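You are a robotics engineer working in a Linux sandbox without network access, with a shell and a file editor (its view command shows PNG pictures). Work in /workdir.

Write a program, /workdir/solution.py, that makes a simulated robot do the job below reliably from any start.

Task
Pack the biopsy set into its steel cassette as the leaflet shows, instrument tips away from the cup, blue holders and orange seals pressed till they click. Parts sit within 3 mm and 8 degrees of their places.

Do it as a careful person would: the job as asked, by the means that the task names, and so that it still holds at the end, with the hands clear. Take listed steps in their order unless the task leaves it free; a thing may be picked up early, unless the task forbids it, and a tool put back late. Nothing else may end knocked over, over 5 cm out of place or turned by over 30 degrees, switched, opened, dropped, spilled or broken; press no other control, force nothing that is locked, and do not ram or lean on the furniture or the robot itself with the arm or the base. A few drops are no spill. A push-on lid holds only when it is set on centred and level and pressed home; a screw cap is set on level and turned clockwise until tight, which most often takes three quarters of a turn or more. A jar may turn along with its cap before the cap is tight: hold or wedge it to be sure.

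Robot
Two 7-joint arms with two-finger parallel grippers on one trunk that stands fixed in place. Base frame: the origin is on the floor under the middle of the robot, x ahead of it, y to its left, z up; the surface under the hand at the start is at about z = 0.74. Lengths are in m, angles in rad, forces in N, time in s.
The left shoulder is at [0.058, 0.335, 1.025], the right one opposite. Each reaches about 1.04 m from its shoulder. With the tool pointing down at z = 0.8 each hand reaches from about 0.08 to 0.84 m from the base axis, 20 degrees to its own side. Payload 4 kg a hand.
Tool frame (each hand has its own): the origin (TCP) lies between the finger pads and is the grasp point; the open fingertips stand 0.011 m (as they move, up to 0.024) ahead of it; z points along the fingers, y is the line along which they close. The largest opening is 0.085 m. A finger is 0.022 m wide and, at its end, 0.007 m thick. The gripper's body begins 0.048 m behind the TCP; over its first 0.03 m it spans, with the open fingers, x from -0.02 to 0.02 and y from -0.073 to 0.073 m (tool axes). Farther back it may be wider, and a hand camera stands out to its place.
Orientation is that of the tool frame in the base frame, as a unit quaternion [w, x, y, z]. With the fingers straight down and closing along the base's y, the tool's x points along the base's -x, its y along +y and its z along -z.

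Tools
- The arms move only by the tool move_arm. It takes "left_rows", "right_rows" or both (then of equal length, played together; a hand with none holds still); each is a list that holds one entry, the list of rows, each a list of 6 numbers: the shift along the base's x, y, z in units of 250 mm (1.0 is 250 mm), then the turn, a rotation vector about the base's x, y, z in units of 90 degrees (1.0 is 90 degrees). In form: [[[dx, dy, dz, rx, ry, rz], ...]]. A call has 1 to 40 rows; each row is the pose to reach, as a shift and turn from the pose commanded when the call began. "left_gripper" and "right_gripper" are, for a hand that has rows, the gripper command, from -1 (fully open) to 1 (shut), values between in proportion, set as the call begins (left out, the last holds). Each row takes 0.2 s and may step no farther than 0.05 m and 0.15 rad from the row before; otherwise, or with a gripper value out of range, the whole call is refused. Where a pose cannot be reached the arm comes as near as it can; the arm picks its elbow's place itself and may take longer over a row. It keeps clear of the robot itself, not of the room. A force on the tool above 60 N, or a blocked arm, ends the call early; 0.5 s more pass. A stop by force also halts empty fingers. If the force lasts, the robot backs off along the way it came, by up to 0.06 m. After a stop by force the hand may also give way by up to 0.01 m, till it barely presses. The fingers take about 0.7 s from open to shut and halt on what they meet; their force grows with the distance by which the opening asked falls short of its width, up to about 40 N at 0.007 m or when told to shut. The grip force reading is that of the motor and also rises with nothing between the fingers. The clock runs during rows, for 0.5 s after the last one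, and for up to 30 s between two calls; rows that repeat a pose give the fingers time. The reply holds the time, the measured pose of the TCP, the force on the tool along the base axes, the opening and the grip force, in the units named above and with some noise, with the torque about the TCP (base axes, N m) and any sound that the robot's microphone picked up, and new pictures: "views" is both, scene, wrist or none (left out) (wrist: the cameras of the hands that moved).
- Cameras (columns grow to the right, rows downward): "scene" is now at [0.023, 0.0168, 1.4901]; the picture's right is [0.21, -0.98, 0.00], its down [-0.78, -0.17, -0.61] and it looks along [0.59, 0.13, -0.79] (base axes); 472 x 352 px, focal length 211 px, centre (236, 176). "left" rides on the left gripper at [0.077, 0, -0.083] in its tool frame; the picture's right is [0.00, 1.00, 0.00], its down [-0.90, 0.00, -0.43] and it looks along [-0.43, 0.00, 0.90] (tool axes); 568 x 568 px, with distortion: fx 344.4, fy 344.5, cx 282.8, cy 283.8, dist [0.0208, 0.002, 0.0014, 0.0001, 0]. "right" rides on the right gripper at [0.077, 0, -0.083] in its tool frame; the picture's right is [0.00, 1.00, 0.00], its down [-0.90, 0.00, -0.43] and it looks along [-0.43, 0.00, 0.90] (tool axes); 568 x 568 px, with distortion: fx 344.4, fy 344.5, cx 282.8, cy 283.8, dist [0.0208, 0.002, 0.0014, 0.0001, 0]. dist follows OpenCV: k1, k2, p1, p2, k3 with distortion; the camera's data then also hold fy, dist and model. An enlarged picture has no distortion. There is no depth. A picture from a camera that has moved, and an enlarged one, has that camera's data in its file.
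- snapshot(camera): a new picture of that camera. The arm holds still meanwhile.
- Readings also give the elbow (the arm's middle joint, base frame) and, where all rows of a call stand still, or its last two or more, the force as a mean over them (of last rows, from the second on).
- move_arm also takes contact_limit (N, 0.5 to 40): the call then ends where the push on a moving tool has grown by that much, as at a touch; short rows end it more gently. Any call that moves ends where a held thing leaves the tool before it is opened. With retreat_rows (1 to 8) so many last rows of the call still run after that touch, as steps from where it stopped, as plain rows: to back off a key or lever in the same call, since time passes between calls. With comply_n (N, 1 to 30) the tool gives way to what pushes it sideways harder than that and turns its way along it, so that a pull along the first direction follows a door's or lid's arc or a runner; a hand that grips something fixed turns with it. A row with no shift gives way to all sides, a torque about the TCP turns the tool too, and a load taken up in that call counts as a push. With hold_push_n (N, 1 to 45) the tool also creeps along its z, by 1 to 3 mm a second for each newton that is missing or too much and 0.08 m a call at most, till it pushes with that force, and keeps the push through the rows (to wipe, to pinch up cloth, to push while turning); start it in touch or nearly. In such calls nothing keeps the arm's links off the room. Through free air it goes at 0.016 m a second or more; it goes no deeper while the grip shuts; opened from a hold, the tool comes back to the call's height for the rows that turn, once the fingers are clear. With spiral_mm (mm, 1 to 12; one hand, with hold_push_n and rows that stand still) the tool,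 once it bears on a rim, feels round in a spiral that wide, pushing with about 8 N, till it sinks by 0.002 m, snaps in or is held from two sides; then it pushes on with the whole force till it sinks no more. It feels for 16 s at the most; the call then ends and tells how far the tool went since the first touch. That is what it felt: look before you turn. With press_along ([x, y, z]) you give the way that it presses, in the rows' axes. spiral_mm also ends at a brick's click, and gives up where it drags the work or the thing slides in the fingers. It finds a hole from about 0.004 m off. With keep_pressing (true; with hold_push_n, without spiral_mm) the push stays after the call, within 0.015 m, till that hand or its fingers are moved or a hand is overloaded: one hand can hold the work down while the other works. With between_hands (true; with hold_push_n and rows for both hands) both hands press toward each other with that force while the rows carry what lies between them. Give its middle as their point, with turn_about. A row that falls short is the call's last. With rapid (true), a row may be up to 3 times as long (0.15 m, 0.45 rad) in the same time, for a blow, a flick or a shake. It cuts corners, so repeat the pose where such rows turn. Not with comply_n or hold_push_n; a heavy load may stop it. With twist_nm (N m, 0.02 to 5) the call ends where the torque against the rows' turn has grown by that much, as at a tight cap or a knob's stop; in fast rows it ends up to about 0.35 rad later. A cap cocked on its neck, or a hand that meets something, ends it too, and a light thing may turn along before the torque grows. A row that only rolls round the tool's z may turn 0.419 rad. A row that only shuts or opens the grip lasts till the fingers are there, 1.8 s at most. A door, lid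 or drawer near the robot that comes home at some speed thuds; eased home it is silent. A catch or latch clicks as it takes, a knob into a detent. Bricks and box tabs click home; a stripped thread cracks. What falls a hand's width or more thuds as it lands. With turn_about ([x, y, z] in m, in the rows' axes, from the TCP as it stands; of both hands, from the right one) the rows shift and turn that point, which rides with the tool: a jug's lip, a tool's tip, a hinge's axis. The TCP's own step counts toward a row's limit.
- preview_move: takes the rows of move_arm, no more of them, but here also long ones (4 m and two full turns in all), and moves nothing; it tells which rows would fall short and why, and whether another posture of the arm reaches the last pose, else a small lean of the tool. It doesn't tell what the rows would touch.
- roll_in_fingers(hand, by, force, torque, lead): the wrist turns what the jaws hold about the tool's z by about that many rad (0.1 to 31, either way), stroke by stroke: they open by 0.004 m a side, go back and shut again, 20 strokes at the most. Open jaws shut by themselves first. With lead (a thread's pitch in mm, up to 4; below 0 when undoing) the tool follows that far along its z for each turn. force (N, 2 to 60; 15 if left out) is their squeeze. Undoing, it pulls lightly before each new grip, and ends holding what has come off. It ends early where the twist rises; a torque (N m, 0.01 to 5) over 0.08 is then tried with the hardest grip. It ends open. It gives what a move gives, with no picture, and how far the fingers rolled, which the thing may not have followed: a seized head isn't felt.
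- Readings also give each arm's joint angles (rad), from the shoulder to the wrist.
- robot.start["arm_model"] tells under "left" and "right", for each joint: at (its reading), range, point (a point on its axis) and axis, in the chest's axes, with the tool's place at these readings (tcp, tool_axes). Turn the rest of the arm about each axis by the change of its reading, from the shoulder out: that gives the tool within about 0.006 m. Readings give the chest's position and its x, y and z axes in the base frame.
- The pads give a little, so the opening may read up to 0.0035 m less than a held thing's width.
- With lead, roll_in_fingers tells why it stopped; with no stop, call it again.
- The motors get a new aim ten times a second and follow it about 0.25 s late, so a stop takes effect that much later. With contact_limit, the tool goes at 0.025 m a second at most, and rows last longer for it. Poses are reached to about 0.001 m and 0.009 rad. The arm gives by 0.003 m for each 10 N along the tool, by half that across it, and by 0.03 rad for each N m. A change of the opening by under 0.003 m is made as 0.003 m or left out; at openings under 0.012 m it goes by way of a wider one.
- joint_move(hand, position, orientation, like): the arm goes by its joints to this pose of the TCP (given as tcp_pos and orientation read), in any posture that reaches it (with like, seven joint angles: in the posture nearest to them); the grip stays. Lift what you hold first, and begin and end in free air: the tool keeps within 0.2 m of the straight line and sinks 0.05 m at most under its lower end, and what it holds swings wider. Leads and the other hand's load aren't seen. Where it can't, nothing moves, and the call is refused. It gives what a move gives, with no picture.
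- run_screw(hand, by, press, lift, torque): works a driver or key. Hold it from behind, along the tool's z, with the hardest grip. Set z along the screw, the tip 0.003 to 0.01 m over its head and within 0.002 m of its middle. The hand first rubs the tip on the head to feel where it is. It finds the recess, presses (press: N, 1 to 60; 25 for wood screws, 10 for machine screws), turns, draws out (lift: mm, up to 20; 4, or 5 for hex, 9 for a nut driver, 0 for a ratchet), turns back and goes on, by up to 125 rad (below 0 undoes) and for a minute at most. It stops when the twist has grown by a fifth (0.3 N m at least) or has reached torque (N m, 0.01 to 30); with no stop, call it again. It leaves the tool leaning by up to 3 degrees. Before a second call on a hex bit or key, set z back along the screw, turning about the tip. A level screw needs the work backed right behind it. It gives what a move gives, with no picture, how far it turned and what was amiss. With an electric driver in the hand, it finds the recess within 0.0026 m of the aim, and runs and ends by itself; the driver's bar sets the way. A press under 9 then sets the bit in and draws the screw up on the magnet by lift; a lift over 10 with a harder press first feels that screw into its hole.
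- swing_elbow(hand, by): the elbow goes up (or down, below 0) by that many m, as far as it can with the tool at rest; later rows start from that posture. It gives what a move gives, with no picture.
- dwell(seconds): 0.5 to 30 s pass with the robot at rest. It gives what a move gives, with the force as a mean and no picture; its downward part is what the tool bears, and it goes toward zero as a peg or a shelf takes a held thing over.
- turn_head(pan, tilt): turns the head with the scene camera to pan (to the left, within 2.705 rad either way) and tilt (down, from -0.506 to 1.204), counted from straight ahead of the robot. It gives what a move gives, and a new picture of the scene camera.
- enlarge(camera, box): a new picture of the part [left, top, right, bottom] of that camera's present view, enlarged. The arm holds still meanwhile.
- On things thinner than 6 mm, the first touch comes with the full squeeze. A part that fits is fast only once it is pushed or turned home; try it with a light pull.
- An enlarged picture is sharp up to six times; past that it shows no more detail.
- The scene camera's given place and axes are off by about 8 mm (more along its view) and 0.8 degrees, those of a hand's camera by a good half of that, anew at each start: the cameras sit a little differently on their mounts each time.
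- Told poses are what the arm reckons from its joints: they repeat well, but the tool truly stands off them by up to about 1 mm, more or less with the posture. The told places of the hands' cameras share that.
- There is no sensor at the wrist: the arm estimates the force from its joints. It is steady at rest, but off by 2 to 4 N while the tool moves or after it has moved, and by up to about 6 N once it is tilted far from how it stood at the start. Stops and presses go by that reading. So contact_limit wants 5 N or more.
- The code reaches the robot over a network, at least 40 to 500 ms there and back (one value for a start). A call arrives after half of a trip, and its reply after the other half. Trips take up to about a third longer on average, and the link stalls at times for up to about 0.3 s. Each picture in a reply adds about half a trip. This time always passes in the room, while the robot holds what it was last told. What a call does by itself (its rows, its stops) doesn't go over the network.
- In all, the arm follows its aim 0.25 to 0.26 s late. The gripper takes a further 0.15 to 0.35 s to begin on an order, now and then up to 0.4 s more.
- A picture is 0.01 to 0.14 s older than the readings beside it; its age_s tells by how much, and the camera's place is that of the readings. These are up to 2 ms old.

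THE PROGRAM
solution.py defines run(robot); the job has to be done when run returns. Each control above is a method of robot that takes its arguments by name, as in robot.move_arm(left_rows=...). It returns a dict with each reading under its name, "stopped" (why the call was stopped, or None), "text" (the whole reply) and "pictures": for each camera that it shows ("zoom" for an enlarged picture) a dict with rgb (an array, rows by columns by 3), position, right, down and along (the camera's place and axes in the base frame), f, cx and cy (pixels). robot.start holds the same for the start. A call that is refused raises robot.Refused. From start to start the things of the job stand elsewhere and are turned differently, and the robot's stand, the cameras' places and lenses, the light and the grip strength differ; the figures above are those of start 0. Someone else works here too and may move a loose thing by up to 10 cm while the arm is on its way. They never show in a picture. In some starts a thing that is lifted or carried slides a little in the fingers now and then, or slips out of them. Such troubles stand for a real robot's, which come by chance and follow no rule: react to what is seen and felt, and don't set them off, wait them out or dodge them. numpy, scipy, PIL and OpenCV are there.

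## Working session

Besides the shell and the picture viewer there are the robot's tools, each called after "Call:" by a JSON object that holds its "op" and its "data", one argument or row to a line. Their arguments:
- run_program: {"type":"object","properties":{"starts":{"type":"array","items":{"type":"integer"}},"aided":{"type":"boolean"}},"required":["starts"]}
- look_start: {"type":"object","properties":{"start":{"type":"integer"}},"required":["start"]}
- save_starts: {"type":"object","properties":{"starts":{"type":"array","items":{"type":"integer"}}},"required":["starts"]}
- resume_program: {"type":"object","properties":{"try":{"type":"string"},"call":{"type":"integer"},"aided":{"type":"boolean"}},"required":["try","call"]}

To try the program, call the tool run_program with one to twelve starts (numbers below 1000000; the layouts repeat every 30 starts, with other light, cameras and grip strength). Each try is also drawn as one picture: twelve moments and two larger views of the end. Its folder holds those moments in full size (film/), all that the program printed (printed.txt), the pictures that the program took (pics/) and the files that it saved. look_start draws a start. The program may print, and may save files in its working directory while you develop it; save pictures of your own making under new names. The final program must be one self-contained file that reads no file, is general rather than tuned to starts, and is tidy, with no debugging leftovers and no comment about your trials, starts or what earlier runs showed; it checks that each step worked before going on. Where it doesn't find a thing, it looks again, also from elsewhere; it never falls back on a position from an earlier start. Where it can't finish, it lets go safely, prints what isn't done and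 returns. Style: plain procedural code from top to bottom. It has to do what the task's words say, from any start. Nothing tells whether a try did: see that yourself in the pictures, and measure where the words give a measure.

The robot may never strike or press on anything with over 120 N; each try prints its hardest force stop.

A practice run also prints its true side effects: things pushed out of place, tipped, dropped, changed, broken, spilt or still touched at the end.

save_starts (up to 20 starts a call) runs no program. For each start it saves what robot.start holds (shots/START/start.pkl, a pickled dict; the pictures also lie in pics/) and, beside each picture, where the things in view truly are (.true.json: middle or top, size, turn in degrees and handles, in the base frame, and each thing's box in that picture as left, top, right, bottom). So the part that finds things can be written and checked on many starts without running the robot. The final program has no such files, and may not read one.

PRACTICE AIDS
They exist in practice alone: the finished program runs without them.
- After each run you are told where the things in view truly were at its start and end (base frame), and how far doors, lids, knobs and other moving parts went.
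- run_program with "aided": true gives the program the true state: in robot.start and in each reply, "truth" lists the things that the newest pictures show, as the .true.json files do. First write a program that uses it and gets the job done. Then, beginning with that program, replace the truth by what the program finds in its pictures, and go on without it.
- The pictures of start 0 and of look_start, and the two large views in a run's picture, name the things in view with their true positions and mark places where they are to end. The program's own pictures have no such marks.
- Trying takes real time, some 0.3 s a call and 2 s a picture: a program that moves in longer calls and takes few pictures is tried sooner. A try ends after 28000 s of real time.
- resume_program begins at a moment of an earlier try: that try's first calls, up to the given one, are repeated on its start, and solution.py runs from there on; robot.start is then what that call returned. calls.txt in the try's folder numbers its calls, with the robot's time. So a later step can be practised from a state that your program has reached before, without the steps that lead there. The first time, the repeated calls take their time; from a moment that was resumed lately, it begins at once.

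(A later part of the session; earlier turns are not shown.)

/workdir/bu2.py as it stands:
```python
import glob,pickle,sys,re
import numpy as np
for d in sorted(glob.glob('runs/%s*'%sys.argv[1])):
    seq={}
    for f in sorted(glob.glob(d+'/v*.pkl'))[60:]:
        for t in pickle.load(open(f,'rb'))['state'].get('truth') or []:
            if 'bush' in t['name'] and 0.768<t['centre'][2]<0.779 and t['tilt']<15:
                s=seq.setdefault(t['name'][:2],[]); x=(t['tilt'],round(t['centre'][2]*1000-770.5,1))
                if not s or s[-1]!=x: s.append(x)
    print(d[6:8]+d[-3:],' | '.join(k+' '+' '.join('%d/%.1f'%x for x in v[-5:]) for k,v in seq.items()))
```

```bash
cd /workdir; cat > hs.py <<'E'
import glob,re,sys
for d in sorted(glob.glob('runs/%s*'%sys.argv[1])):
    steps=[]
    for l in open(d+'/log.txt'):
        l=re.sub(' +',' ',l.strip()); t,c,r=(l.split(' ',2)+[''])[:3]
        if r.startswith('STEP'): steps.append([r[5:],t,[]])
        elif steps and r.startswith(('INJECT','TROUBLE','FAILED')):
            r=r.replace('TROUBLE '+steps[-1][0],'').replace('it slipped out of the fingers','slip').replace('INJECT ','')
            r=re.sub(r'\[0.0, 0.0, (.*?)\].*',r'\1',r) if 'slide' in r else re.sub(r'\[.*','',r)
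            steps[-1][2].append(r.strip()[:22])
    print('==',d)
    for n,t,ev in steps:
        if ev and ev[1:]!=['slip']: print('  ',t,n,'; '.join(ev))
    print('   clean drops:',[n for n,t,ev in steps if ev[1:]==['slip']])
E
python3 hs.py 025; python3 bu2.py 025
```

```text
== runs/025_start11
   279.4 bar it does not go in
   557.6 green tamper drop 3 22; slip; slip
   1543.1 seal drop 4 22; slip; it is no longer there
   clean drops: ['yellow obturator', 'white bush', 'pink bush', 'vial', 'seal']
== runs/025_start75
   1124.8 black bush drop 5 12; slip; no grip reaches it; it is nowhere to be se; no grip reaches it; it is nowhere to be se; it is no longer there; FAILED black bush: it 
   1893.0 pink bush slide -4.8
   clean drops: ['bar', 'purple gauge', 'green tamper', 'red probe', 'white bush', 'cup', 'seal']
== runs/025_start76
   309.5 bar it is no longer there; drop 3 17; slip
   783.4 red probe slide -9.2; it does not go in; no grip reaches it; it does not go in; no grip reaches it; it does not go in; no grip reaches it; FAILED red probe: no g
   1573.4 lid slip
   clean drops: ['purple gauge', 'green tamper', 'white bush', 'vial', 'cup', 'seal', 'seal']
== runs/025_start77
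   295.6 bar slide -4.0; it does not go in
   596.4 green tamper slide -8.8; it does not go in; no grip reaches it; it does not go in; no grip reaches it
   936.9 red probe slide -9.8; it does not go in; no grip reaches it; it does not go in; no grip reaches it; it does not go in; no grip reaches it; FAILED red probe: no g
   1240.1 white bush slide -8.1
   1523.7 vial slide -8.3; it does not go in
   clean drops: ['yellow obturator', 'pink bush', 'lid']
== runs/025_start78
   138.0 block the fingers missed it
   293.2 bar it is no longer there
   584.2 purple gauge drop 1 21; slip; slip
   817.0 red probe drop 4 21; slip; the fingers missed it; it is nowhere to be se; it is nowhere to be se; it is nowhere to be se; it is nowhere to be se; FAILED red probe: it i
   2235.7 red probe it is nowhere to be se; it is nowhere to be se; it is nowhere to be se; it is nowhere to be se; it is nowhere to be se; it is nowhere to be se; FAILED red probe: it i
   clean drops: ['bar', 'pink bush', 'cup', 'lid', 'seal']
== runs/025_start79
   324.0 bar it is no longer there; drop 1 18; slip
   1013.6 black bush slide -3.3
   1110.8 pink bush drop 2 17; slip; the fingers missed it; the fingers missed it; the fingers missed it; the fingers missed it; the fingers missed it; FAILED pink bush: the 
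   1368.5 cup it is nowhere to be se; it is nowhere to be se; no grip reaches it; it is nowhere to be se; it is nowhere to be se; it is nowhere to be se; FAILED cup: it is nowh
   3179.6 cup it is nowhere to be se; it is nowhere to be se; it is nowhere to be se; it is nowhere to be se; it is nowhere to be se; it is nowhere to be se; FAILED cup: it is nowh
   clean drops: ['purple gauge', 'red probe']
== runs/025_start92
   1256.2 seal drop 7 23; slip; it does not go in; it does not go in; it does not go in; it does not go in; it does not go in; FAILED seal: it does n
   clean drops: ['bar', 'purple gauge', 'yellow obturator', 'pink bush', 'cup', 'lid', 'seal']
== runs/025_start94
   1002.2 vial slide -9.5; it is not in its place
   1175.8 cup drop 6 16; slip; it is nowhere to be se; it is no longer there; it is nowhere to be se; it is nowhere to be se; it is nowhere to be se; FAILED cup: it is nowh
   2537.6 cup it is nowhere to be se; it is nowhere to be se; it is nowhere to be se; it is nowhere to be se; it is nowhere to be se; it is not in its place; FAILED cup: it is not 
   4248.5 seal the fingers missed it
   clean drops: ['purple gauge', 'green tamper', 'black bush']
25t11 wh 6/1.5 6/0.5 | bl 8/4.5 2/0.5 | pi 1/0.5
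25t75 wh 1/0.5 0/0.5 | pi 4/1.5 3/0.5
25t76 wh 2/0.5 0/0.5 | bl 3/0.5 | pi 3/0.5
25t77 wh 10/3.5 1/0.5 | bl 4/3.5 0/0.5 | pi 3/3.5 0/0.5
25t78 wh 1/0.5 0/0.5 | bl 2/1.5 1/0.5 | pi 4/3.5 0/0.5
25t79 wh 2/3.5 3/0.5 | bl 1/0.5
25t92 wh 3/0.5 0/0.5 | bl 3/1.5 2/0.5 | pi 1/1.5 0/0.5
25t94 wh 2/0.5 0/0.5 | bl 1/0.5 0/0.5 | pi 5/2.5 0/0.5
```

```bash
cd /workdir && ls && cat build.sh && wc -l src/*.py && python3 hs.py 025 | head -150
```

```text
__pycache__
ask1.py
ast1.py
bu1.py
bu2.py
bu3.py
bu4.py
bu5.py
bu6.py
build.sh
cal1.py
cal2.py
cal3.py
cal4.py
cal5.py
cam1.py
cam2.py
cas6.pkl
cb1.py
cb2.py
chk1.py
cup1.py
cup2.py
cup3.py
d1.py
det1.py
dev.py
e.py
ed.py
emp.py
er1.py
ev.sh
ex1.py
ex2.py
fit1.py
fix10.py
hs.py
ih.py
ih1.py
ih2.py
inj.py
leaf1.py
leaf2.py
leaf3.py
lf1.py
lf2.py
lf3.py
lf4.py
lg.sh
lib0.py
lk1.py
ls1.py
m.png
m1.png
m2.png
mc.py
meas1.py
meas2.py
meas3.py
meas4.py
meas5.py
mont.py
mv.py
off.py
ov.py
ph1.py
pics
plan1.py
plan2.py
plan3.py
qd.py
rank.py
runs
rv.py
sc1.py
set1.py
shots
slide1.py
sm.py
solution.py
src
src_022
src_023
src_024
st1.py
st2.py
start0
tab.py
tab2.py
tr.py
tune.py
tune2.py
us1.py
vm.py
vv.py
wb.py
wr.py
#!/bin/bash
cd /workdir
if [ "$1" = "-f" ]; then cat src/[a-s]_*.py src/z_run.py | grep -v '#D$' > solution.py
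else cat src/[a-s]_*.py src/${1:-z_run.py} > solution.py; fi
python3 -m py_compile solution.py && wc -l solution.py
   95 src/a_base.py
  142 src/b_shapes.py
  254 src/c_arm.py
  210 src/d_cam.py
  282 src/e_see.py
  140 src/f_find.py
  186 src/g_plan.py
  124 src/h_hand.py
  196 src/i_pack.py
   36 src/t_capture.py
   84 src/t_drop.py
   61 src/z_run.py
 1810 total
== runs/025_start11
   279.4 bar it does not go in
   557.6 green tamper drop 3 22; slip; slip
   1543.1 seal drop 4 22; slip; it is no longer there
   clean drops: ['yellow obturator', 'white bush', 'pink bush', 'vial', 'seal']
== runs/025_start75
   1124.8 black bush drop 5 12; slip; no grip reaches it; it is nowhere to be se; no grip reaches it; it is nowhere to be se; it is no longer there; FAILED black bush: it 
   1893.0 pink bush slide -4.8
   clean drops: ['bar', 'purple gauge', 'green tamper', 'red probe', 'white bush', 'cup', 'seal']
== runs/025_start76
   309.5 bar it is no longer there; drop 3 17; slip
   783.4 red probe slide -9.2; it does not go in; no grip reaches it; it does not go in; no grip reaches it; it does not go in; no grip reaches it; FAILED red probe: no g
   1573.4 lid slip
   clean drops: ['purple gauge', 'green tamper', 'white bush', 'vial', 'cup', 'seal', 'seal']
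== runs/025_start77
   295.6 bar slide -4.0; it does not go in
   596.4 green tamper slide -8.8; it does not go in; no grip reaches it; it does not go in; no grip reaches it
   936.9 red probe slide -9.8; it does not go in; no grip reaches it; it does not go in; no grip reaches it; it does not go in; no grip reaches it; FAILED red probe: no g
   1240.1 white bush slide -8.1
   1523.7 vial slide -8.3; it does not go in
   clean drops: ['yellow obturator', 'pink bush', 'lid']
== runs/025_start78
   138.0 block the fingers missed it
   293.2 bar it is no longer there
   584.2 purple gauge drop 1 21; slip; slip
   817.0 red probe drop 4 21; slip; the fingers missed it; it is nowhere to be se; it is nowhere to be se; it is nowhere to be se; it is nowhere to be se; FAILED red probe: it i
   2235.7 red probe it is nowhere to be se; it is nowhere to be se; it is nowhere to be se; it is nowhere to be se; it is nowhere to be se; it is nowhere to be se; FAILED red probe: it i
   clean drops: ['bar', 'pink bush', 'cup', 'lid', 'seal']
== runs/025_start79
   324.0 bar it is no longer there; drop 1 18; slip
   1013.6 black bush slide -3.3
   1110.8 pink bush drop 2 17; slip; the fingers missed it; the fingers missed it; the fingers missed it; the fingers missed it; the fingers missed it; FAILED pink bush: the 
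   1368.5 cup it is nowhere to be se; it is nowhere to be se; no grip reaches it; it is nowhere to be se; it is nowhere to be se; it is nowhere to be se; FAILED cup: it is nowh
   3179.6 cup it is nowhere to be se; it is nowhere to be se; it is nowhere to be se; it is nowhere to be se; it is nowhere to be se; it is nowhere to be se; FAILED cup: it is nowh
   clean drops: ['purple gauge', 'red probe']
== runs/025_start92
   1256.2 seal drop 7 23; slip; it does not go in; it does not go in; it does not go in; it does not go in; it does not go in; FAILED seal: it does n
   clean drops: ['bar', 'purple gauge', 'yellow obturator', 'pink bush', 'cup', 'lid', 'seal']
== runs/025_start94
   1002.2 vial slide -9.5; it is not in its place
   1175.8 cup drop 6 16; slip; it is nowhere to be se; it is no longer there; it is nowhere to be se; it is nowhere to be se; it is nowhere to be se; FAILED cup: it is nowh
   2537.6 cup it is nowhere to be se; it is nowhere to be se; it is nowhere to be se; it is nowhere to be se; it is nowhere to be se; it is not in its place; FAILED cup: it is not 
   4248.5 seal the fingers missed it
   clean drops: ['purple gauge', 'green tamper', 'black bush']
```

```bash
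cd /workdir && cat src/a_base.py src/b_shapes.py src/c_arm.py src/d_cam.py
```

```text
"""Packs the biopsy set into its cassette in the order of the leaflet.

Poses are 4 x 4 matrices in the base frame and lengths are in m; shapes are written in mm.
"""
import itertools
import pickle, time  #D

import cv2
import numpy as np
from scipy.optimize import least_squares
from scipy.spatial import ConvexHull, cKDTree
from scipy.spatial.transform import Rotation

MM = 0.001
X, Y, Z = np.eye(3)
HANDS = ("left", "right")
SIDE = {"left": 1, "right": -1}

state = {}


class Trouble(Exception):
    """A step did not work out and has to be tried afresh."""


def note(*words):  #D
    with open("log.txt", "a") as f:  #D
        print("%6.1f" % state.get("reply", {}).get("time", 0), "%5.0f" % time.process_time(), *words, file=f)  #D
def brief(pose):  #D
    return "%s %s" % (np.round(pose[:3, 3] / MM, 1).tolist(), np.round(np.degrees(rotvec(pose)), 1).tolist())  #D
TRUE = {"white bush": "white guide bush", "black bush": "black guide bush", "pink bush": "pink guide bush", "cup": "small steel cup", "vial": "steam indicator vial", "seal": "tamper seal", "block": "silicone guide block", "bar": "notched silicone bar", "lid": "cassette lid", "purple gauge": "depth gauge", "red probe": "ball probe", "green tamper": "tissue tamper", "yellow obturator": "blunt obturator"}  #D
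def versus(name, pose):  #D
    c = SHAPES[name]["corners"]  #D
    centre = apply(pose, (c.max(0) + c.min(0)) / 2)  #D
    ts = [t for t in state.get("truth") or [] if t["name"] == TRUE[name]]  #D
    if not ts: return ""  #D
    t = min(ts, key=lambda t: length(centre - t["centre"]))  #D
    return "TRUE est-true %s yaw %s tilt %s (est %.1f)" % (np.round((centre - t["centre"]) / MM, 1).tolist(), t["yaw"], t["tilt"], angle_between(pose[:3, 2], Z))  #D
# ---------------------------------------------------------------- geometry

def shift(x=0.0, y=0.0, z=0.0):
    pose = np.eye(4)
    pose[:3, 3] = x, y, z
    return pose


def spin(vector):
    pose = np.eye(4)
    pose[:3, :3] = cv2.Rodrigues(np.asarray(vector, float))[0]
    return pose


def turn(axis, degrees):
    return spin(axis * np.radians(degrees))


def rotvec(pose):
    return Rotation.from_matrix(pose[:3, :3]).as_rotvec()


def inverse(pose):
    return np.linalg.inv(pose)


def apply(pose, points):
    return points @ pose[:3, :3].T + pose[:3, 3]


def placed_at(pose, point):
    pose = pose.copy()
    pose[:3, 3] = point
    return pose


def length(vectors):
    return np.linalg.norm(vectors, axis=-1)


def unit(vectors):
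    return vectors / np.maximum(length(vectors), 1e-12)[..., None]


def heading(vector):
    return np.degrees(np.arctan2(vector[1], vector[0]))


def angle_between(a, b):
    return np.degrees(np.arccos(np.clip(unit(a) @ unit(b), -1, 1)))


def nudge(step):
    """The small motion made of three shifts and a rotation vector."""
    return shift(*step[:3]) @ spin(step[3:6])


# ---------------------------------------------------------------- shapes: unions of convex solids

def solid(corners):
    """A convex solid: corners, face planes and points along the edges (place, direction, two normals)."""
    corners = np.array(corners, float) * MM
    hull = ConvexHull(corners)
    spacing = np.clip(np.ptp(corners, axis=0).max() / 45, 1.2 * MM, 6 * MM)
    edges = []
    for facet, neighbours in enumerate(hull.neighbors):
        for k, neighbour in enumerate(neighbours):
            n1, n2 = hull.equations[[facet, neighbour], :3]
            if neighbour > facet and n1 @ n2 < 0.9999:
                a, b = corners[np.delete(hull.simplices[facet], k)]
                count = round(length(b - a) / spacing)
                edges += [(a + (b - a) * (i + 0.5) / count, unit(b - a), n1, n2) for i in range(count)]
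    return {"corners": corners, "planes": np.unique(hull.equations.round(6), axis=0), "edges": np.array(edges)}


def box(x, y, z):
    return solid(list(itertools.product(x, y, z)))


def slab(x, y, half_x, half_y, z):
    return box((x - half_x, x + half_x), (y - half_y, y + half_y), z)


def drum(*rings, x=0, y=0):
    """A solid of revolution through rings of (radius, height)."""
    sides = 16 if rings[0][0] < 6 else 32
    angles = np.arange(sides) * 2 * np.pi / sides
    return solid([(x + r * np.cos(a), y + r * np.sin(a), z) for r, z in rings for a in angles])


def disc(radius, z, x=0, y=0):
    """The rim of a hole in a face."""
    return drum((radius, z - 0.04), (radius, z + 0.04), x=x, y=y)


def shape(*solids, colour=None):
    """Joins solids, the first of which bears the colour, and drops the edges along their joints."""
    kept = []
    for piece in solids:
        edges = piece["edges"]
        for neighbour in solids:
            for normal in (2, 3):
                probe = np.c_[edges[:, 0] + 0.2 * MM * edges[:, normal], np.ones(len(edges))]
                buried = (probe @ neighbour["planes"].T).max(axis=1) < 0.01 * MM
                edges = edges[~buried | (np.ptp(piece["corners"][:, 2]) < 0.1 * MM)]
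        kept.append(edges)
    corners = np.vstack([piece["corners"] for piece in solids])
    return {"solids": solids, "edges": np.vstack(kept), "corners": corners, "colour": colour,
            "middle": solids[0]["corners"].mean(axis=0), "size": np.ptp(corners, axis=0).max()}


def tooth(left, right):
    profile = (left, 14), (right, 14), (right, 20), (right - 3, 23), (left + 3, 23), (left, 20)
    return solid([(x, y, z) for x, z in profile for y in (-6, 6)])


def bush(colour):
    return shape(drum((6.5, 16), (6.5, 29)), drum((5, 0), (5, 16)), disc(1.6, 29), colour=colour)


def instrument(colour, *tip):
    return shape(drum((5, -32.3), (7.05, -30.2), (7.05, 30.2), (5, 32.3)), drum((3, -54), (3, 54)), *tip, colour=colour)


BLUE = (50, 100, 148)
SHAPES = {
    "block": shape(slab(0, 0, 36, 12, (0, 15)), *[disc(5.4, 15, x) for x in (-25, 0, 25)], colour=BLUE),
    "bar": shape(slab(0, 0, 62, 6, (0, 14)),
                 *[tooth(max(x - 11.3, -62), min(x + 11.3, 62)) for x in range(-60, 61, 30)], colour=BLUE),
    "red probe": instrument((150, 35, 35), drum((1.2, 54), (1.2, 64.5)), drum((2.4, 64.5), (2.4, 69))),
    "yellow obturator": instrument((190, 150, 30), drum((3, 54), (3, 61), (1.2, 69))),
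    "green tamper": instrument((35, 115, 55), drum((2, 54), (2, 65)), drum((4.9, 65), (4.9, 69))),
    "purple gauge": instrument((105, 70, 140), drum((4.5, 55), (4.5, 59.2)), drum((1, 59.2), (1, 69))),
    "white bush": bush((210, 206, 200)),
    "black bush": bush((36, 36, 36)),
    "pink bush": bush((158, 104, 120)),
    "vial": shape(drum((7.7, 21.5), (7.7, 32)), drum((7, 0), (6.7, 21.5)), colour=(95, 67, 48)),
    "cup": shape(drum((17.8, 0), (17.4, 28)), disc(15.15, 28), colour=(130, 130, 130)),
    "seal": shape(drum((9, 0), (9, 15.5), (7.5, 17)), disc(3.7, 0), colour=(160, 85, 36)),
    "lid": shape(slab(0, 0, 29.4, 6.2, (3, 21)), slab(0, 0, 118.3, 73, (0, 3)), slab(0, 0, 114, 69, (2.96, 3.04)),
                 *[disc(r, 3, x) for r in (4.2, 8.65) for x in (-130, 130)], colour=(50, 103, 105)),
    "floor": shape(slab(0, 0, 73, 118, (-4, 0)), slab(0, 78, 65.5, 9.2, (0, 4)), slab(0, -6, 65.5, 9.2, (0, 4)),
                   slab(-24, -86, 39.5, 15.4, (0, 4)), drum((21.3, 0), (21.3, 5.3), x=42, y=-74),
                   drum((10, 0), (10, 9.3), x=-20, y=-50)),
    "walls": shape(*[piece for s in (-1, 1) for piece in (
        slab(71.5 * s, 0, 1.5, 118, (0, 35.5)), slab(0, 116.5 * s, 70, 1.5, (0, 35.5)),
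        slab(0, 130 * s, 14, 12, (27, 33)), drum((3.3, 33), (3.3, 46), (2.1, 49.3), y=130 * s))]),
    "board": shape(slab(0, 0, 170, 290, (0, 8)), slab(25, -225, 11, 51, (8, 18)), slab(-47, -226, 13, 13, (8, 18)),
                   slab(-116.5, 221, 6, 65, (8, 31)), slab(-32, 221, 6, 65, (8, 31)),
                   *[piece for s in (-1, 1) for piece in (
                       slab(-83, 68 * s, 48, 4, (8, 16)), slab(80, 122 * s, 25, 3, (8, 16)),
                       slab(3, 88 * s, 3, 14, (8, 16)), slab(157, 88 * s, 3, 14, (8, 16)))]),
    "leaflet": shape(box((0, 297), (-210, 210), (-1, 0)), box((13, 83), (-155.5, -45.5), (-0.04, 0.04)),
                     *[slab(54, 101 * s, 46, 100, (-0.04, 0.04)) for s in (-1, 1)]),
    "table": shape(slab(0, 0, 900, 1200, (-50, 0)), slab(680, 0, 300, 1200, (0, 150))),
    "finger": shape(box((-11, 11), (0, 7.5), (-38, 0)),
                    solid([(x, y, z) for x in (-11, 11) for y, z in ((7, -2), (13.5, -7), (14.5, -40), (7, -40))]),
                    solid([(x * w, y, z) for x in (-1, 1) for w, y, z in (
                        (14, 7, -38), (14, 16, -38), (14, 33, -46), (20, 48, -100), (20, 7, -100))])),
    "palm": shape(slab(0, 0, 20, 42, (-92, -48)), drum((43, -380), (43, -92)), slab(-43, 0, 13, 22, (-125, -78)),
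                  slab(81, 0, 19, 24, (-118, -79)), slab(60, 0, 22, 48, (-182, -120))),
}
INSTRUMENTS = ("purple gauge", "green tamper", "yellow obturator", "red probe")
BUSHES = ("white bush", "black bush", "pink bush")
KIND = {"block": "block", "bar": "bar", **dict.fromkeys(INSTRUMENTS, "instrument"), **dict.fromkeys(BUSHES, "bush"),
        "vial": "vial", "cup": "cup", "lid": "lid", "seal": "seal"}

# The ways a kind of part can rest, the right way up first, and the turn after which each looks the same.
UPRIGHT, LYING, ON_SIDE, INVERTED = np.eye(4), turn(Y, 90), turn(X, 90), turn(X, 180)
RESTS = {"block": [(UPRIGHT, 180), (ON_SIDE, 360), (INVERTED, 180)],
         "bar": [(UPRIGHT, 180), (ON_SIDE, 360), (INVERTED, 180)],
         "instrument": [(LYING, 360)],
         "bush": [(UPRIGHT, 1), (turn(Y, 86), 360), (INVERTED, 1)],
         "vial": [(UPRIGHT, 1), (turn(Y, 87), 360), (INVERTED, 1)],
         "cup": [(UPRIGHT, 1), (LYING, 360), (INVERTED, 1)],
         "seal": [(UPRIGHT, 1), (LYING, 360), (INVERTED, 1)],
         "lid": [(UPRIGHT, 180)]}


def seat(x, y, z, orientation=UPRIGHT):
    return shift(x * MM, y * MM, z * MM) @ orientation


# The leaflet's steps: each part and its place in the cassette.
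TIP_LEFT = turn(Z, 90) @ LYING
STEPS = [("block", seat(-24, -86, 0)), ("bar", seat(0, 78, 0)), ("bar", seat(0, -6, 0)),
         *[(name, seat(x, 36, 17, TIP_LEFT)) for name, x in zip(INSTRUMENTS, (45, 15, -15, -45))],
         *[(name, seat(x, -86, 4)) for name, x in zip(BUSHES, (-49, -24, 1))],
         ("vial", seat(-20, -50, 0)), ("cup", seat(42, -74, 0)), ("lid", seat(0, 0, 35.5, turn(Z, 90))),
         ("seal", seat(0, 130, 38.5)), ("seal", seat(0, -130, 38.5))]
CLICKING = ("block", "bar", "seal")
PUSH_FITS = CLICKING + BUSHES

# Heights over the seated place (mm): where a part meets its seat, where the hand aims while it feels
# for the seat, and under which the part has found it.
ENTRY = {"block": (4, -4, 2.6), "bar": (4, -4, 2.6), "instrument": (9, -1, 4.5), "bush": (11, -1, 9.6),
         "vial": (9.3, -1, 4.6), "cup": (5.3, -2.7, 2.6), "lid": (14, -1, 7), "seal": (11, 3, 6.2)}


# ---------------------------------------------------------------- the arms

UPPER_ARM, FOREARM, WRIST = 0.421, 0.3145, 0.3095
JOINT_SIGNS = {"left": np.array([-1, 1, 1, 1, 1, 1, 1]), "right": np.array([1, 1, -1, 1, -1, 1, -1])}
DOWN = turn(X, 180)


def shoulder(hand):
    return np.array([0.06, 0.335 * SIDE[hand], 1.025])


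def other(hand):
    return "left" if hand == "right" else "right"


def nearer_hand(point):
    return "left" if point[1] > 0 else "right"


def tool_from_joints(hand, joints):
    a = joints * JOINT_SIGNS[hand]
    pose = shift(*shoulder(hand))
    for i, link in enumerate((UPPER_ARM, FOREARM, WRIST)):
        pose = pose @ spin(Z * a[2 * i]) @ spin(Y * a[2 * i + 1]) @ shift(z=link)
    return pose @ spin(Z * (a[6] + np.pi))


def postures(hand, tools):
    """Elbow-up joint angles for many tool poses, and how strained each is (inf: out of reach)."""
    span = tools[:, :3, 3] - WRIST * tools[:, :3, 2] - shoulder(hand)
    distance = length(span)
    bend = np.arccos(np.clip((distance ** 2 - UPPER_ARM ** 2 - FOREARM ** 2) / (2 * UPPER_ARM * FOREARM), -1, 1))
    clear_of_trunk = span[:, 0] > 0.14 + 0.55 * np.clip(-span[:, 1] * SIDE[hand] - 0.4, 0, 0.3)
    joints, least = np.zeros((len(tools), 7)), np.full(len(tools), np.inf)
    for swivel in (0 * bend, 0 * bend + 0.6, 0 * bend - 0.6):
        ahead, aside = FOREARM * np.sin(bend) * np.cos(swivel), FOREARM * np.sin(bend) * np.sin(swivel)
        out = np.sqrt(np.maximum(length(span[:, :2]) ** 2 - aside ** 2, 1e-6))
        pan = np.arctan2(span[:, 1], span[:, 0]) - np.arctan2(aside, out)
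        pitch = np.arctan2(out, span[:, 2]) - np.arctan2(ahead, UPPER_ARM + FOREARM * np.cos(bend))
        forearm = Rotation.from_euler("ZYZ", np.c_[pan, pitch, swivel]) * Rotation.from_rotvec(np.outer(bend, Y))
        m = (forearm.inv().as_matrix() @ tools[:, :3, :3] * [-1, -1, 1]).transpose(1, 2, 0)
        twist, flex, roll = np.arctan2(m[1, 2], m[0, 2]), np.arccos(np.clip(m[2, 2], -1, 1)), np.arctan2(m[2, 1], -m[2, 0])
        excess = np.maximum(np.c_[0.8 - bend, flex - 1.7, 0.5 - flex, abs(twist) - 1.5, abs(roll) - 2.2], 0)
        cost = excess @ [4, 3, 6, 1.5, 2] + 0.4 * abs(swivel) + 0.05 * abs(roll)
        better = (cost < least) & (distance > 0.29) & (distance < 0.72) & clear_of_trunk
        better &= (np.abs(np.c_[flex, twist, roll, pan]) < [1.95, 2.6, 2.8, 1.9]).all(axis=1)
        joints[better], least[better] = np.c_[pan, pitch, swivel, bend, twist, flex, roll][better], cost[better]
    return joints * JOINT_SIGNS[hand], least


def strain(hand, tool):
    return postures(hand, tool[None])[1][0]


def within_reach(hand, tool):
    """Draws a pose in toward the shoulder where it would stretch the arm straight."""
    span = tool[:3, 3] - WRIST * tool[:3, 2] - shoulder(hand)
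    excess = length(span[:2]) - np.sqrt(max(0.722 ** 2 - span[2] ** 2, 0))
    return shift(*-max(excess, 0) * unit(span[:2])) @ tool


def tool_pose(hand):
    w, x, y, z = state["reply"][hand + "_orientation"]
    return shift(*state["reply"][hand + "_tcp_pos"]) @ spin(Rotation.from_quat([x, y, z, w]).as_rotvec())


def opening(hand):
    return state["reply"][hand + "_gripper_width"]


def force(hand):
    return np.array(state["reply"][hand + "_ft_force"])


def held_pose(hand):
    return tool_pose(hand) @ state["held"][hand]["pose"]


def check_grips():
    """Notices a part that has left the fingers, and notes the ground below as the place to look for it."""
    for hand, held in list(state["held"].items()):
        if opening(hand) < held["width"] - 6 * MM:
            pose = stood(held["name"], RESTS[KIND[held["name"]]][0][0], middle_of(held["name"], held_pose(hand)))
            del state["held"][hand]
            if not state["held"]:
                state["loose"].append({"name": held["name"], "pose": pose, "quality": 1, "leeway": 0.1})
                note("LOST", held["name"])  #D
                raise Trouble("it slipped out of the fingers")


def take_reply(hand, reply, target):
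    """Keeps the readings and the commanded pose; tells whether the call ran to its end."""
    state["reply"] = reply
    sounds = " ".join(line for line in reply["text"].splitlines() if line.startswith("heard"))
< truncated lines 332-426 >
...:3] @ pose[:3, :3].T
            normals[:, 2] = np.maximum(normals[:, 2], 0)
            normals = np.vstack([unit(normals[length(normals) > 0.05]), Z])
            bounds.append([[*corners.min(axis=0)[:2], 0], corners.max(axis=0)])
            planes.append((normals.T, (corners @ normals.T).max(axis=0)))
    return np.array(bounds).reshape(-1, 2, 3) + [[-15 * MM], [15 * MM]], planes


def gaps(points, solids):
    """How far the points stay from each solid near them; below zero they are inside."""
    bounds, planes = solids
    result = [15 * MM]
    for i in np.flatnonzero(((bounds[:, 0] < points.max(axis=0)) & (bounds[:, 1] > points.min(axis=0))).all(axis=1)):
        near = points[points[:, 2] < bounds[i, 1, 2]]
        near = near[((near > bounds[i, 0]) & (near < bounds[i, 1])).all(axis=1)]
        if len(near):
            result.append((near @ planes[i][0] - planes[i][1]).max(axis=1).min())
    return np.array(result)


def safe_way(hand, target, width):
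    """Waypoints to a pose that turn the tool as its joints would and pass over or in front of things."""
    start, begin, end = state["aim"][hand], np.array(state["reply"][hand + "_joint angles"]), postures(hand, target[None])[0][0]
    count = int(max(length((target - start)[:3, 3]) / 0.03, np.abs(end - begin).max() / 0.15,
                    length(rotvec(target @ inverse(start))) / 0.11)) + 2
    errors = [rotvec(pose @ inverse(tool_from_joints(hand, joints))) for pose, joints in ((start, begin), (target, end))]
    way = np.array([placed_at(spin(errors[0] * (1 - s) + errors[1] * s) @ tool_from_joints(hand, begin * (1 - s) + end * s),
                              (start * (1 - s) + target * s)[:3, 3]) for s in np.linspace(0, 1, count)])
    body, idle = gripper_points(max(width, opening(hand))), other(hand)
    if hand in state["held"]:
        held = state["held"][hand]
        body = np.vstack([body, apply(held["pose"], SHAPES[held["name"]]["edges"][:, 0])])
    things = surroundings() + [("palm", tool_pose(idle)), *fingers(tool_pose(idle), opening(idle))]
    solids = obstacles(things + ([(state["held"][idle]["name"], held_pose(idle))] if idle in state["held"] else []))
    for rise, back in sorted(itertools.product(np.arange(0, 0.33, 0.015), (0, 0.06, 0.12, 0.2)), key=sum):
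        raised = way.copy()
        raised[:, 2, 3] = np.maximum(way[:, 2, 3], way[:, 2, 3].min() + rise)
        detour = raised.copy()
        detour[:, 0, 3] = np.minimum(way[:, 0, 3], way[:, 0, 3].max() - back)
        path = [within_reach(hand, pose) for pose in (raised[0], *detour, raised[-1])]
        if all(gaps(apply((a + b) / 2, body), solids).min() > 7 * MM and gaps(apply(b, body), solids).min() > 7 * MM
               for a, b in zip(path[:1] + path, path)):
            way = [b for a, b in zip([start] + path, path) if not np.allclose(a, b, atol=1e-5)]
            pauses = [[b] * 2 * int(b[2, 3] > a[2, 3] + 5 * MM) for a, b in ((start, path[0]), (target, path[-1]))]
            return pauses[0] + way + pauses[1] + [target]
    raise Trouble("no clear way")


def travel(hand, target, width=None):
    """Brings a hand through free air to a pose."""
    way = safe_way(hand, target, width or 0)
    if not move(hand, *way, width=width):
        if state["reply"]["stopped"]:
            raise Trouble("stopped on the way")
        note("    short of the way, going by joints")  #D
        above = shift(z=0.07) @ target
        if not (move(hand, shift(z=0.07) @ tool_pose(hand)) and swing_to(hand, above) and move(hand, target)):
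            raise Trouble("out of reach")


def park(hand):
    spot = np.array([0.36, 0.52 * SIDE[hand], 1.03])
    if length(tool_pose(hand)[:3, 3] - spot) > 0.02:
        travel(hand, placed_at(outward(hand, spot, -5), spot))


# ---------------------------------------------------------------- the hand cameras

TABLE_HEIGHT, FLOOR_HEIGHT = 0.74, 0.012
HOLE_PITCH, HOLE_ROWS, ROWS_UNDER_RIBS = 11 * MM, np.array([5, 9]), (0, 8)

# The tool's lean, roll and sideways tilt (degrees), the cassette's distance and how far aside it is in the picture.
CALIBRATION_VIEWS = ((25, 0, 0, 0.33, 0), (22, 80, 0, 0.27, 0), (12, 130, 0, 0.3, 0), (32, 0, 22, 0.25, 0),
                     (20, 0, 0, 0.28, -0.4), (20, 0, 0, 0.28, 0.4), (32, 0, -22, 0.27, 0), (18, -85, 0, 0.26, 0))


def told_camera(picture):
    axes = np.array([picture["right"], picture["down"], picture["along"]]).T
    return shift(*picture["position"]) @ spin(Rotation.from_matrix(axes).as_rotvec())


def project(view, points):
    local = apply(inverse(view["camera"]), points)
    return view["centre"] + view["f"] * local[..., :2] / np.maximum(local[..., 2:], 1e-3)


def cast(view, pixels, height):
    """Where the rays through these pixels meet a level plane."""
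    pixels = np.atleast_2d(pixels)
    rays = np.c_[(pixels - view["centre"]) / view["f"], np.ones(len(pixels))] @ view["camera"][:3, :3].T
    eye = view["camera"][:3, 3]
    return eye + rays * (height - eye[2]) / np.minimum(rays[:, 2:], -0.05)


def rectify(view, image, plane, half, pixel):
    """The picture as it falls on the x-y plane of a pose; that origin is the middle pixel."""
    count = np.round(np.multiply(half, [1, 1]) / pixel).astype(int)
    cells = np.array([[pixel, 0, -count[0] * pixel], [0, pixel, -count[1] * pixel], [0, 0, 0], [0, 0, 1]])
    lens = np.array([[view["f"], 0, view["centre"][0]], [0, view["f"], view["centre"][1]], [0, 0, 1]])
    excess = pixel / pixel_size(view, plane[:3, 3])
    if excess > 1.3:
        image = cv2.GaussianBlur(image, (0, 0), 0.4 * excess)
    return cv2.warpPerspective(image, lens @ (inverse(view["camera"]) @ plane)[:3] @ cells, tuple(2 * count + 1),
                               flags=cv2.INTER_LINEAR | cv2.WARP_INVERSE_MAP, borderMode=cv2.BORDER_REPLICATE)


def pixel_size(view, point):
    return length(point - view["camera"][:3, 3]) / view["f"]


def photo(hand, point, half):
    """Lets the arm come to rest and takes an enlarged picture that reaches `half` to each side of a point."""
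    state["reply"] = state["robot"].dwell(seconds=0.7)
    lens = state["lens"][hand]
    size = len(lens["rgb"])
    whole = {"camera": tool_pose(hand) @ state["mount"][hand] @ state["skew"][hand],
             "f": lens["f"], "centre": np.array([lens["cx"], lens["cy"]])}
    reach = np.clip(half * lens["f"] / apply(inverse(whole["camera"]), point)[2], size / 12, size / 2 - 4)
    middle = np.clip(project(whole, point), reach + 1, size - reach - 1)
    box = np.round([*middle - reach, *middle + reach]).astype(int).tolist()
    reply = state["robot"].enlarge(camera=hand, box=box)
    state["truth"] = reply.get("truth")  #D
    picture = reply["pictures"]["zoom"]
    told = told_camera(picture)
    view = {"rgb": picture["rgb"] * state["balance"][hand], "told": told, "camera": told @ state["skew"][hand],
            "f": picture["f"], "centre": np.array([picture["cx"], picture["cy"]]),
            "tool": tool_pose(hand), "width": opening(hand)}
    state["shots"] = state.get("shots", 0) + 1  #D
    view["n"] = state["shots"]  #D
    pickle.dump({**view, "hand": hand, "rgb": picture["rgb"], "balance": state["balance"][hand], "time": state["reply"]["time"], "state": {k: state[k] for k in state if k not in ("robot", "reply", "lens")}}, open("v%03d.pkl" % view["n"], "wb"))  #D
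    note("    photo", view["n"], hand)  #D
    return view


def camera_at(hand, orientation, eye):
    """The tool pose that brings the hand's camera to a point."""
    return placed_at(orientation, eye - apply(orientation, state["mount"][hand][:3, 3]))


def photo_from(hand, eye, spot, half):
    """Pictures a spot with the camera about at a point, as squarely as reach and room allow."""
    park(other(hand))
    options = []
    for lean, back in itertools.product(range(-17, 54, 5), (-0.12, -0.08, -0.04, 0, 0.04, 0.08, 0.14)):
        tool = camera_at(hand, outward(hand, eye, lean), eye - back * X)
        askance = angle_between(apply(inverse(tool @ state["mount"][hand]), spot), np.array([0, -0.2, 1]))
        options.append((strain(hand, tool) + abs(lean - 18) / 30 + (askance / 22) ** 4 + 25 * abs(back), len(options), tool))
    for cost, _, tool in sorted(options):
        if cost < np.inf and gaps(apply(tool, gripper_points(0.085)), obstacles(surroundings())).min() > 12 * MM:
            travel(hand, tool, width=0.085)
            return photo(hand, spot, half)
    raise Trouble("out of sight")


def floor_holes(view, floor, half):
    """Small round dark spots in the plane of the cassette's floor, as points of that plane."""
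    pixel = 0.35 * MM
    grey = cv2.GaussianBlur(rectify(view, view["rgb"].mean(axis=2), floor, half, pixel), (0, 0), 0.8)
    ground = cv2.morphologyEx(grey, cv2.MORPH_CLOSE, cv2.getStructuringElement(cv2.MORPH_ELLIPSE, (15, 15)))
    dark = 1 - grey / (ground + 1)
    _, _, stats, centres = cv2.connectedComponentsWithStats((dark > 0.25).astype(np.uint8))
    wide, high, area = stats[:, 2:].T
    good = (area > 30) & (area < 130) & (np.abs(wide - high) <= 2) & (area > 0.62 * wide * high)
    return np.c_[(centres[good] - np.array(grey.shape[::-1]) // 2) * pixel, np.zeros(good.sum())]


def grid_points(spots):
    """The spots that have two neighbours at the pitch of the grid and none nearer."""
    if len(spots) < 12:
        return spots[:0]
    distances = cKDTree(spots).query(spots, 3)[0][:, 1:]
    return spots[(np.abs(distances / HOLE_PITCH - 1) < 0.08).all(axis=1)]


def match_holes(view, floor):
    """Pairs the holes in a picture with the grid: their places on the floor and their pixels."""
    spots = grid_points(floor_holes(view, floor, (0.085, 0.125)))
    if len(spots) < 12:
        return None
    cells = spots[:, :2] / HOLE_PITCH
    seed = cells[np.argmin(length(cells - np.median(cells, axis=0)))]
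    lattice = cells - seed + np.round(seed)
    for reach in (2.5, 4, 6, 9, 25):
        fits = (length(cells - seed) < reach) & (length(lattice - np.round(lattice)) < 0.25)
        if fits.sum() >= 12:
            warp = cv2.findHomography(cells[fits], np.round(lattice[fits]))[0]
            lattice = lattice if warp is None else cv2.perspectiveTransform(cells[None], warp)[0]
    index, fits = np.round(lattice), length(lattice - np.round(lattice)) < 0.1
    best, best_score = None, 10
    for slip in itertools.product(range(-2, 3), repeat=2):
        holes = np.c_[(index - slip) * HOLE_PITCH, np.zeros(len(index))]
        kept = fits & (np.abs(index - slip) <= HOLE_ROWS).all(axis=1) & ~np.isin((index - slip)[:, 1], ROWS_UNDER_RIBS)
        kept &= ~hidden(apply(floor, holes), view["camera"][:3, 3], [("walls", floor)])
        score = kept.sum() - 2 * length(seed - np.round(seed) + slip)
        if score > best_score:
            best, best_score = (holes[kept], project(view, apply(floor, spots[kept]))), score
    return best


def find_cassette(hand):
    """Looks for the perforated floor from several places and returns its rough pose."""
    for x, y in ((0.6, 0.02), (0.6, 0.25), (0.6, -0.15), (0.42, 0.05)):
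        level = shift(x + 0.05, y, TABLE_HEIGHT + FLOOR_HEIGHT)
        spots = grid_points(floor_holes(photo_from(hand, np.array([x, y, 1.12]), level[:3, 3], 0.24), level, 0.26))
        if len(spots) > 60:
            spots = spots[length(spots - np.median(spots, axis=0)) < 0.14]
            links = spots[cKDTree(spots).query(spots, 2)[1][:, 1]] - spots
            level = level @ spin(Z * np.angle(((links[:, 0] + 1j * links[:, 1]) ** 4).sum()) / 4)
            local = apply(inverse(placed_at(level, 0)), spots)
            return level @ shift(*np.percentile(local, [3, 97], axis=0).mean(axis=0))
    raise Trouble("the cassette is not to be seen")


def calibrate(hand):
    """Finds how the camera sits on its hand, and the cassette's pose, from views of the floor's holes."""
    floor, sights, guess = state["cassette"], [], np.zeros(10)
    spread = np.array([5 * MM] * 3 + [0.01] * 3 + [0.02, 0.02, 5 * MM, 0.1])

    def floor_for(x):
        return floor @ shift(*x[6:9]) @ spin(Z * x[9])

    def misfit(x):
        errors = [(project({**view, "camera": view["told"] @ nudge(x)}, apply(floor_for(x), holes)) - pixels).ravel()
                  * pixel_size(view, floor[:3, 3]) / MM / np.sqrt(len(holes)) for view, holes, pixels in sights]
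        return np.concatenate(errors + [0.1 * x / spread])

    for lean, roll, sideways, distance, aside in CALIBRATION_VIEWS:
        for extra in (0, 6, 12, 18):
            orientation = outward(hand, floor[:3, 3], lean + extra, roll, sideways)
            sight = apply(orientation @ placed_at(state["mount"][hand], 0), unit(np.array([aside, -0.12, 1])))
            tool = camera_at(hand, orientation, floor[:3, 3] - distance * sight)
            if strain(hand, tool) < 2.5:
                break
        else:
            continue
        travel(hand, tool)
        view = photo(hand, floor[:3, 3], 0.125)
        match = match_holes(view, floor_for(guess))
        if match is not None:
            sights.append((view, *match))
            guess = least_squares(misfit, guess, loss="soft_l1", f_scale=0.02, x_scale=spread).x
            state["skew"][hand] = nudge(guess)
            note("calib", len(match[0]), np.round(guess / MM, 1).tolist(), "rms", np.round(np.sqrt((misfit(guess)[:-10] ** 2).sum() / len(sights)), 3))  #D
    if len(sights) < 4:
        raise Trouble("too few views of the cassette's floor")
    state["cassette"] = floor_for(guess)
    view = {**sights[0][0], "camera": sights[0][0]["told"] @ state["skew"][hand]}
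    steel = np.median(rectify(view, view["rgb"], state["cassette"], (0.05, 0.09), MM).reshape(-1, 3), axis=0)
    state["balance"][hand] = state["balance"][hand] * steel.mean() / steel
    note("cassette", brief(state["cassette"]), "steel", steel, "skew", brief(state["skew"][hand]))  #D


def sight_cassette(view):
    """Corrects the cassette's pose by the holes that a near view shows."""
    floor = state["cassette"]
    spots = floor_holes(view, floor, (0.064, 0.108))
    slip = np.angle(np.exp(2j * np.pi * spots / HOLE_PITCH).sum(axis=0)) / (2 * np.pi) * HOLE_PITCH
    holes = np.round((spots - slip) / HOLE_PITCH) * HOLE_PITCH
    near = length(spots - slip - holes) < 2.5 * MM
    holes, pixels = holes[near], project(view, apply(floor, spots[near]))

    def floor_for(x):
        return floor @ shift(*x[:3] * MM) @ turn(Z, x[3])

    def errors(x):
        return (apply(inverse(floor_for(x)), cast(view, pixels, floor_for(x)[2, 3])) - holes)[:, :2] / MM

    if len(holes) >= 8:
        x = least_squares(lambda x: np.r_[errors(x).ravel(), x * [0.02, 0.02, 0.5, 0.15]], [*slip / MM, 0],
                          loss="cauchy", f_scale=0.2).x
        agreeing = np.sum(length(errors(x)) < 0.35)
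        note("    cassette", len(holes), agreeing, np.round(x, 2).tolist())  #D
        if agreeing >= max(8, len(holes) / 2):
            state["cassette"] = floor_for(x)
```

```bash
cd /workdir && sed -n 88,190p src/c_arm.py
```

```text
                raise Trouble("it slipped out of the fingers")


def take_reply(hand, reply, target):
    """Keeps the readings and the commanded pose; tells whether the call ran to its end."""
    state["reply"] = reply
    sounds = " ".join(line for line in reply["text"].splitlines() if line.startswith("heard"))
    state["clicks"] += sounds.count("snap") + sounds.count("click") - sounds.count("pop")
    complete = not reply["stopped"] and "out of reach" not in reply["text"]
    state["aim"][hand] = target if complete else tool_pose(hand)
    extra = [l[:230] for l in reply["text"].splitlines() if not l.startswith(("time", "left_", "right_", "chest", "head ", "left joints", "right joints"))]  #D
    note("    ", hand[0], brief(tool_pose(hand) @ DOWN), "err", np.round((tool_pose(hand) - target)[:3, 3] / MM, 1).tolist(), "F", force(hand).tolist(), "w", opening(hand), reply[hand + "_grasp_force"], *extra)  #D
    check_grips()
    return complete


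def move(hand, *targets, width=None, step=0.04, rest=0, **options):
    """Moves in straight lines through the targets; the fingers set off for the width at once."""
    path = [state["aim"][hand]]
    for target in targets or path[:1]:
        last = path[-1]
        way, swing = (target - last)[:3, 3], rotvec(target @ inverse(last))
        count = int(max(length(way) / step, length(swing) / 0.13)) + 1
        path += [placed_at(spin(swing * share) @ last, last[:3, 3] + way * share) for share in np.arange(1, count + 1) / count]
    path += path[-1:] * rest
    if width is not None:
        options[hand + "_gripper"] = float(np.clip(1 - 2 * width / 0.085, -1, 1))
    while len(path) > 1:
        rows = []
        for pose in path[1:41]:
            rows.append([*(pose - path[0])[:3, 3] / 0.25, *rotvec(pose @ inverse(path[0])) / (np.pi / 2)])
            if length(rows[-1][3:]) > 1.5:
                break
        path = path[len(rows):]
        options[hand + "_rows"] = [np.array(rows).tolist()]
        if not take_reply(hand, state["robot"].move_arm(**options), path[0]):
            return False
    return True


def swing_to(hand, target):
    """Goes to a pose in free air by the joints."""
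    x, y, z, w = Rotation.from_matrix(target[:3, :3]).as_quat().tolist()
    reply = state["robot"].joint_move(hand=hand, position=target[:3, 3].tolist(), orientation=[w, x, y, z],
                                      like=postures(hand, target[None])[0][0].tolist())
    return take_reply(hand, reply, target)


def outward(hand, point, lean, roll=0, sideways=0):
    """A tool orientation that leans away from the shoulder, with the camera on the far side."""
    return turn(Z, heading(point - shoulder(hand))) @ turn(Y, -lean) @ turn(X, sideways) @ turn(Z, roll) @ DOWN


# ---------------------------------------------------------------- keeping clear of things

def fingertip(width):
    """How far ahead of the TCP the fingertips stand."""
    return np.interp(width, [0, 0.036, 0.06, 0.085], [0.024, 0.023, 0.019, 0.0108])


def fingers(tool, width):
    return [("finger", tool @ turn(Z, angle) @ shift(0, width / 2, fingertip(width))) for angle in (0, 180)]


def skin(name, spacing):
    """Points spread over the surface of a shape."""
    points = [SHAPES[name]["corners"], SHAPES[name]["edges"][::2, 0]]
    for piece in SHAPES[name]["solids"]:
        ranges = [np.arange(values.min() + spacing / 2, values.max(), spacing) for values in piece["corners"].T]
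        grid = np.stack(np.meshgrid(*ranges), axis=-1).reshape(-1, 3)
        heights = grid @ piece["planes"][:, :3].T + piece["planes"][:, 3]
        height, normal = heights.max(axis=1), piece["planes"][heights.argmax(axis=1), :3]
        points.append((grid - height[:, None] * normal)[(height < 0) & (height > -spacing)])
    return np.vstack(points)


FINGER_SKIN, PALM_SKIN = skin("finger", 7 * MM), skin("palm", 14 * MM)


def gripper_points(width):
    return np.vstack([PALM_SKIN] + [apply(pose, FINGER_SKIN) for _, pose in fingers(np.eye(4), width)])


def fixtures():
    frames = {"table": "board", "board": "board", "floor": "cassette", "walls": "cassette", "leaflet": "leaflet"}
    return [(name, state[frame]) for name, frame in frames.items() if frame in state]


def packed_things():
    return [(name, state["cassette"] @ pose) for name, pose in state["packed"]]


def surroundings(but=None):
    return fixtures() + packed_things() + [(part["name"], part["pose"]) for part in state["loose"] if part is not but]


def obstacles(things):
    """The things' solids, each drawn down to the ground: bounding boxes and planes."""
    bounds, planes = [], []
    for name, pose in things:
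        for piece in SHAPES[name]["solids"]:
            corners, normals = apply(pose, piece["corners"]), piece["planes"][:, :3] @ pose[:3, :3].T
            normals[:, 2] = np.maximum(normals[:, 2], 0)
```

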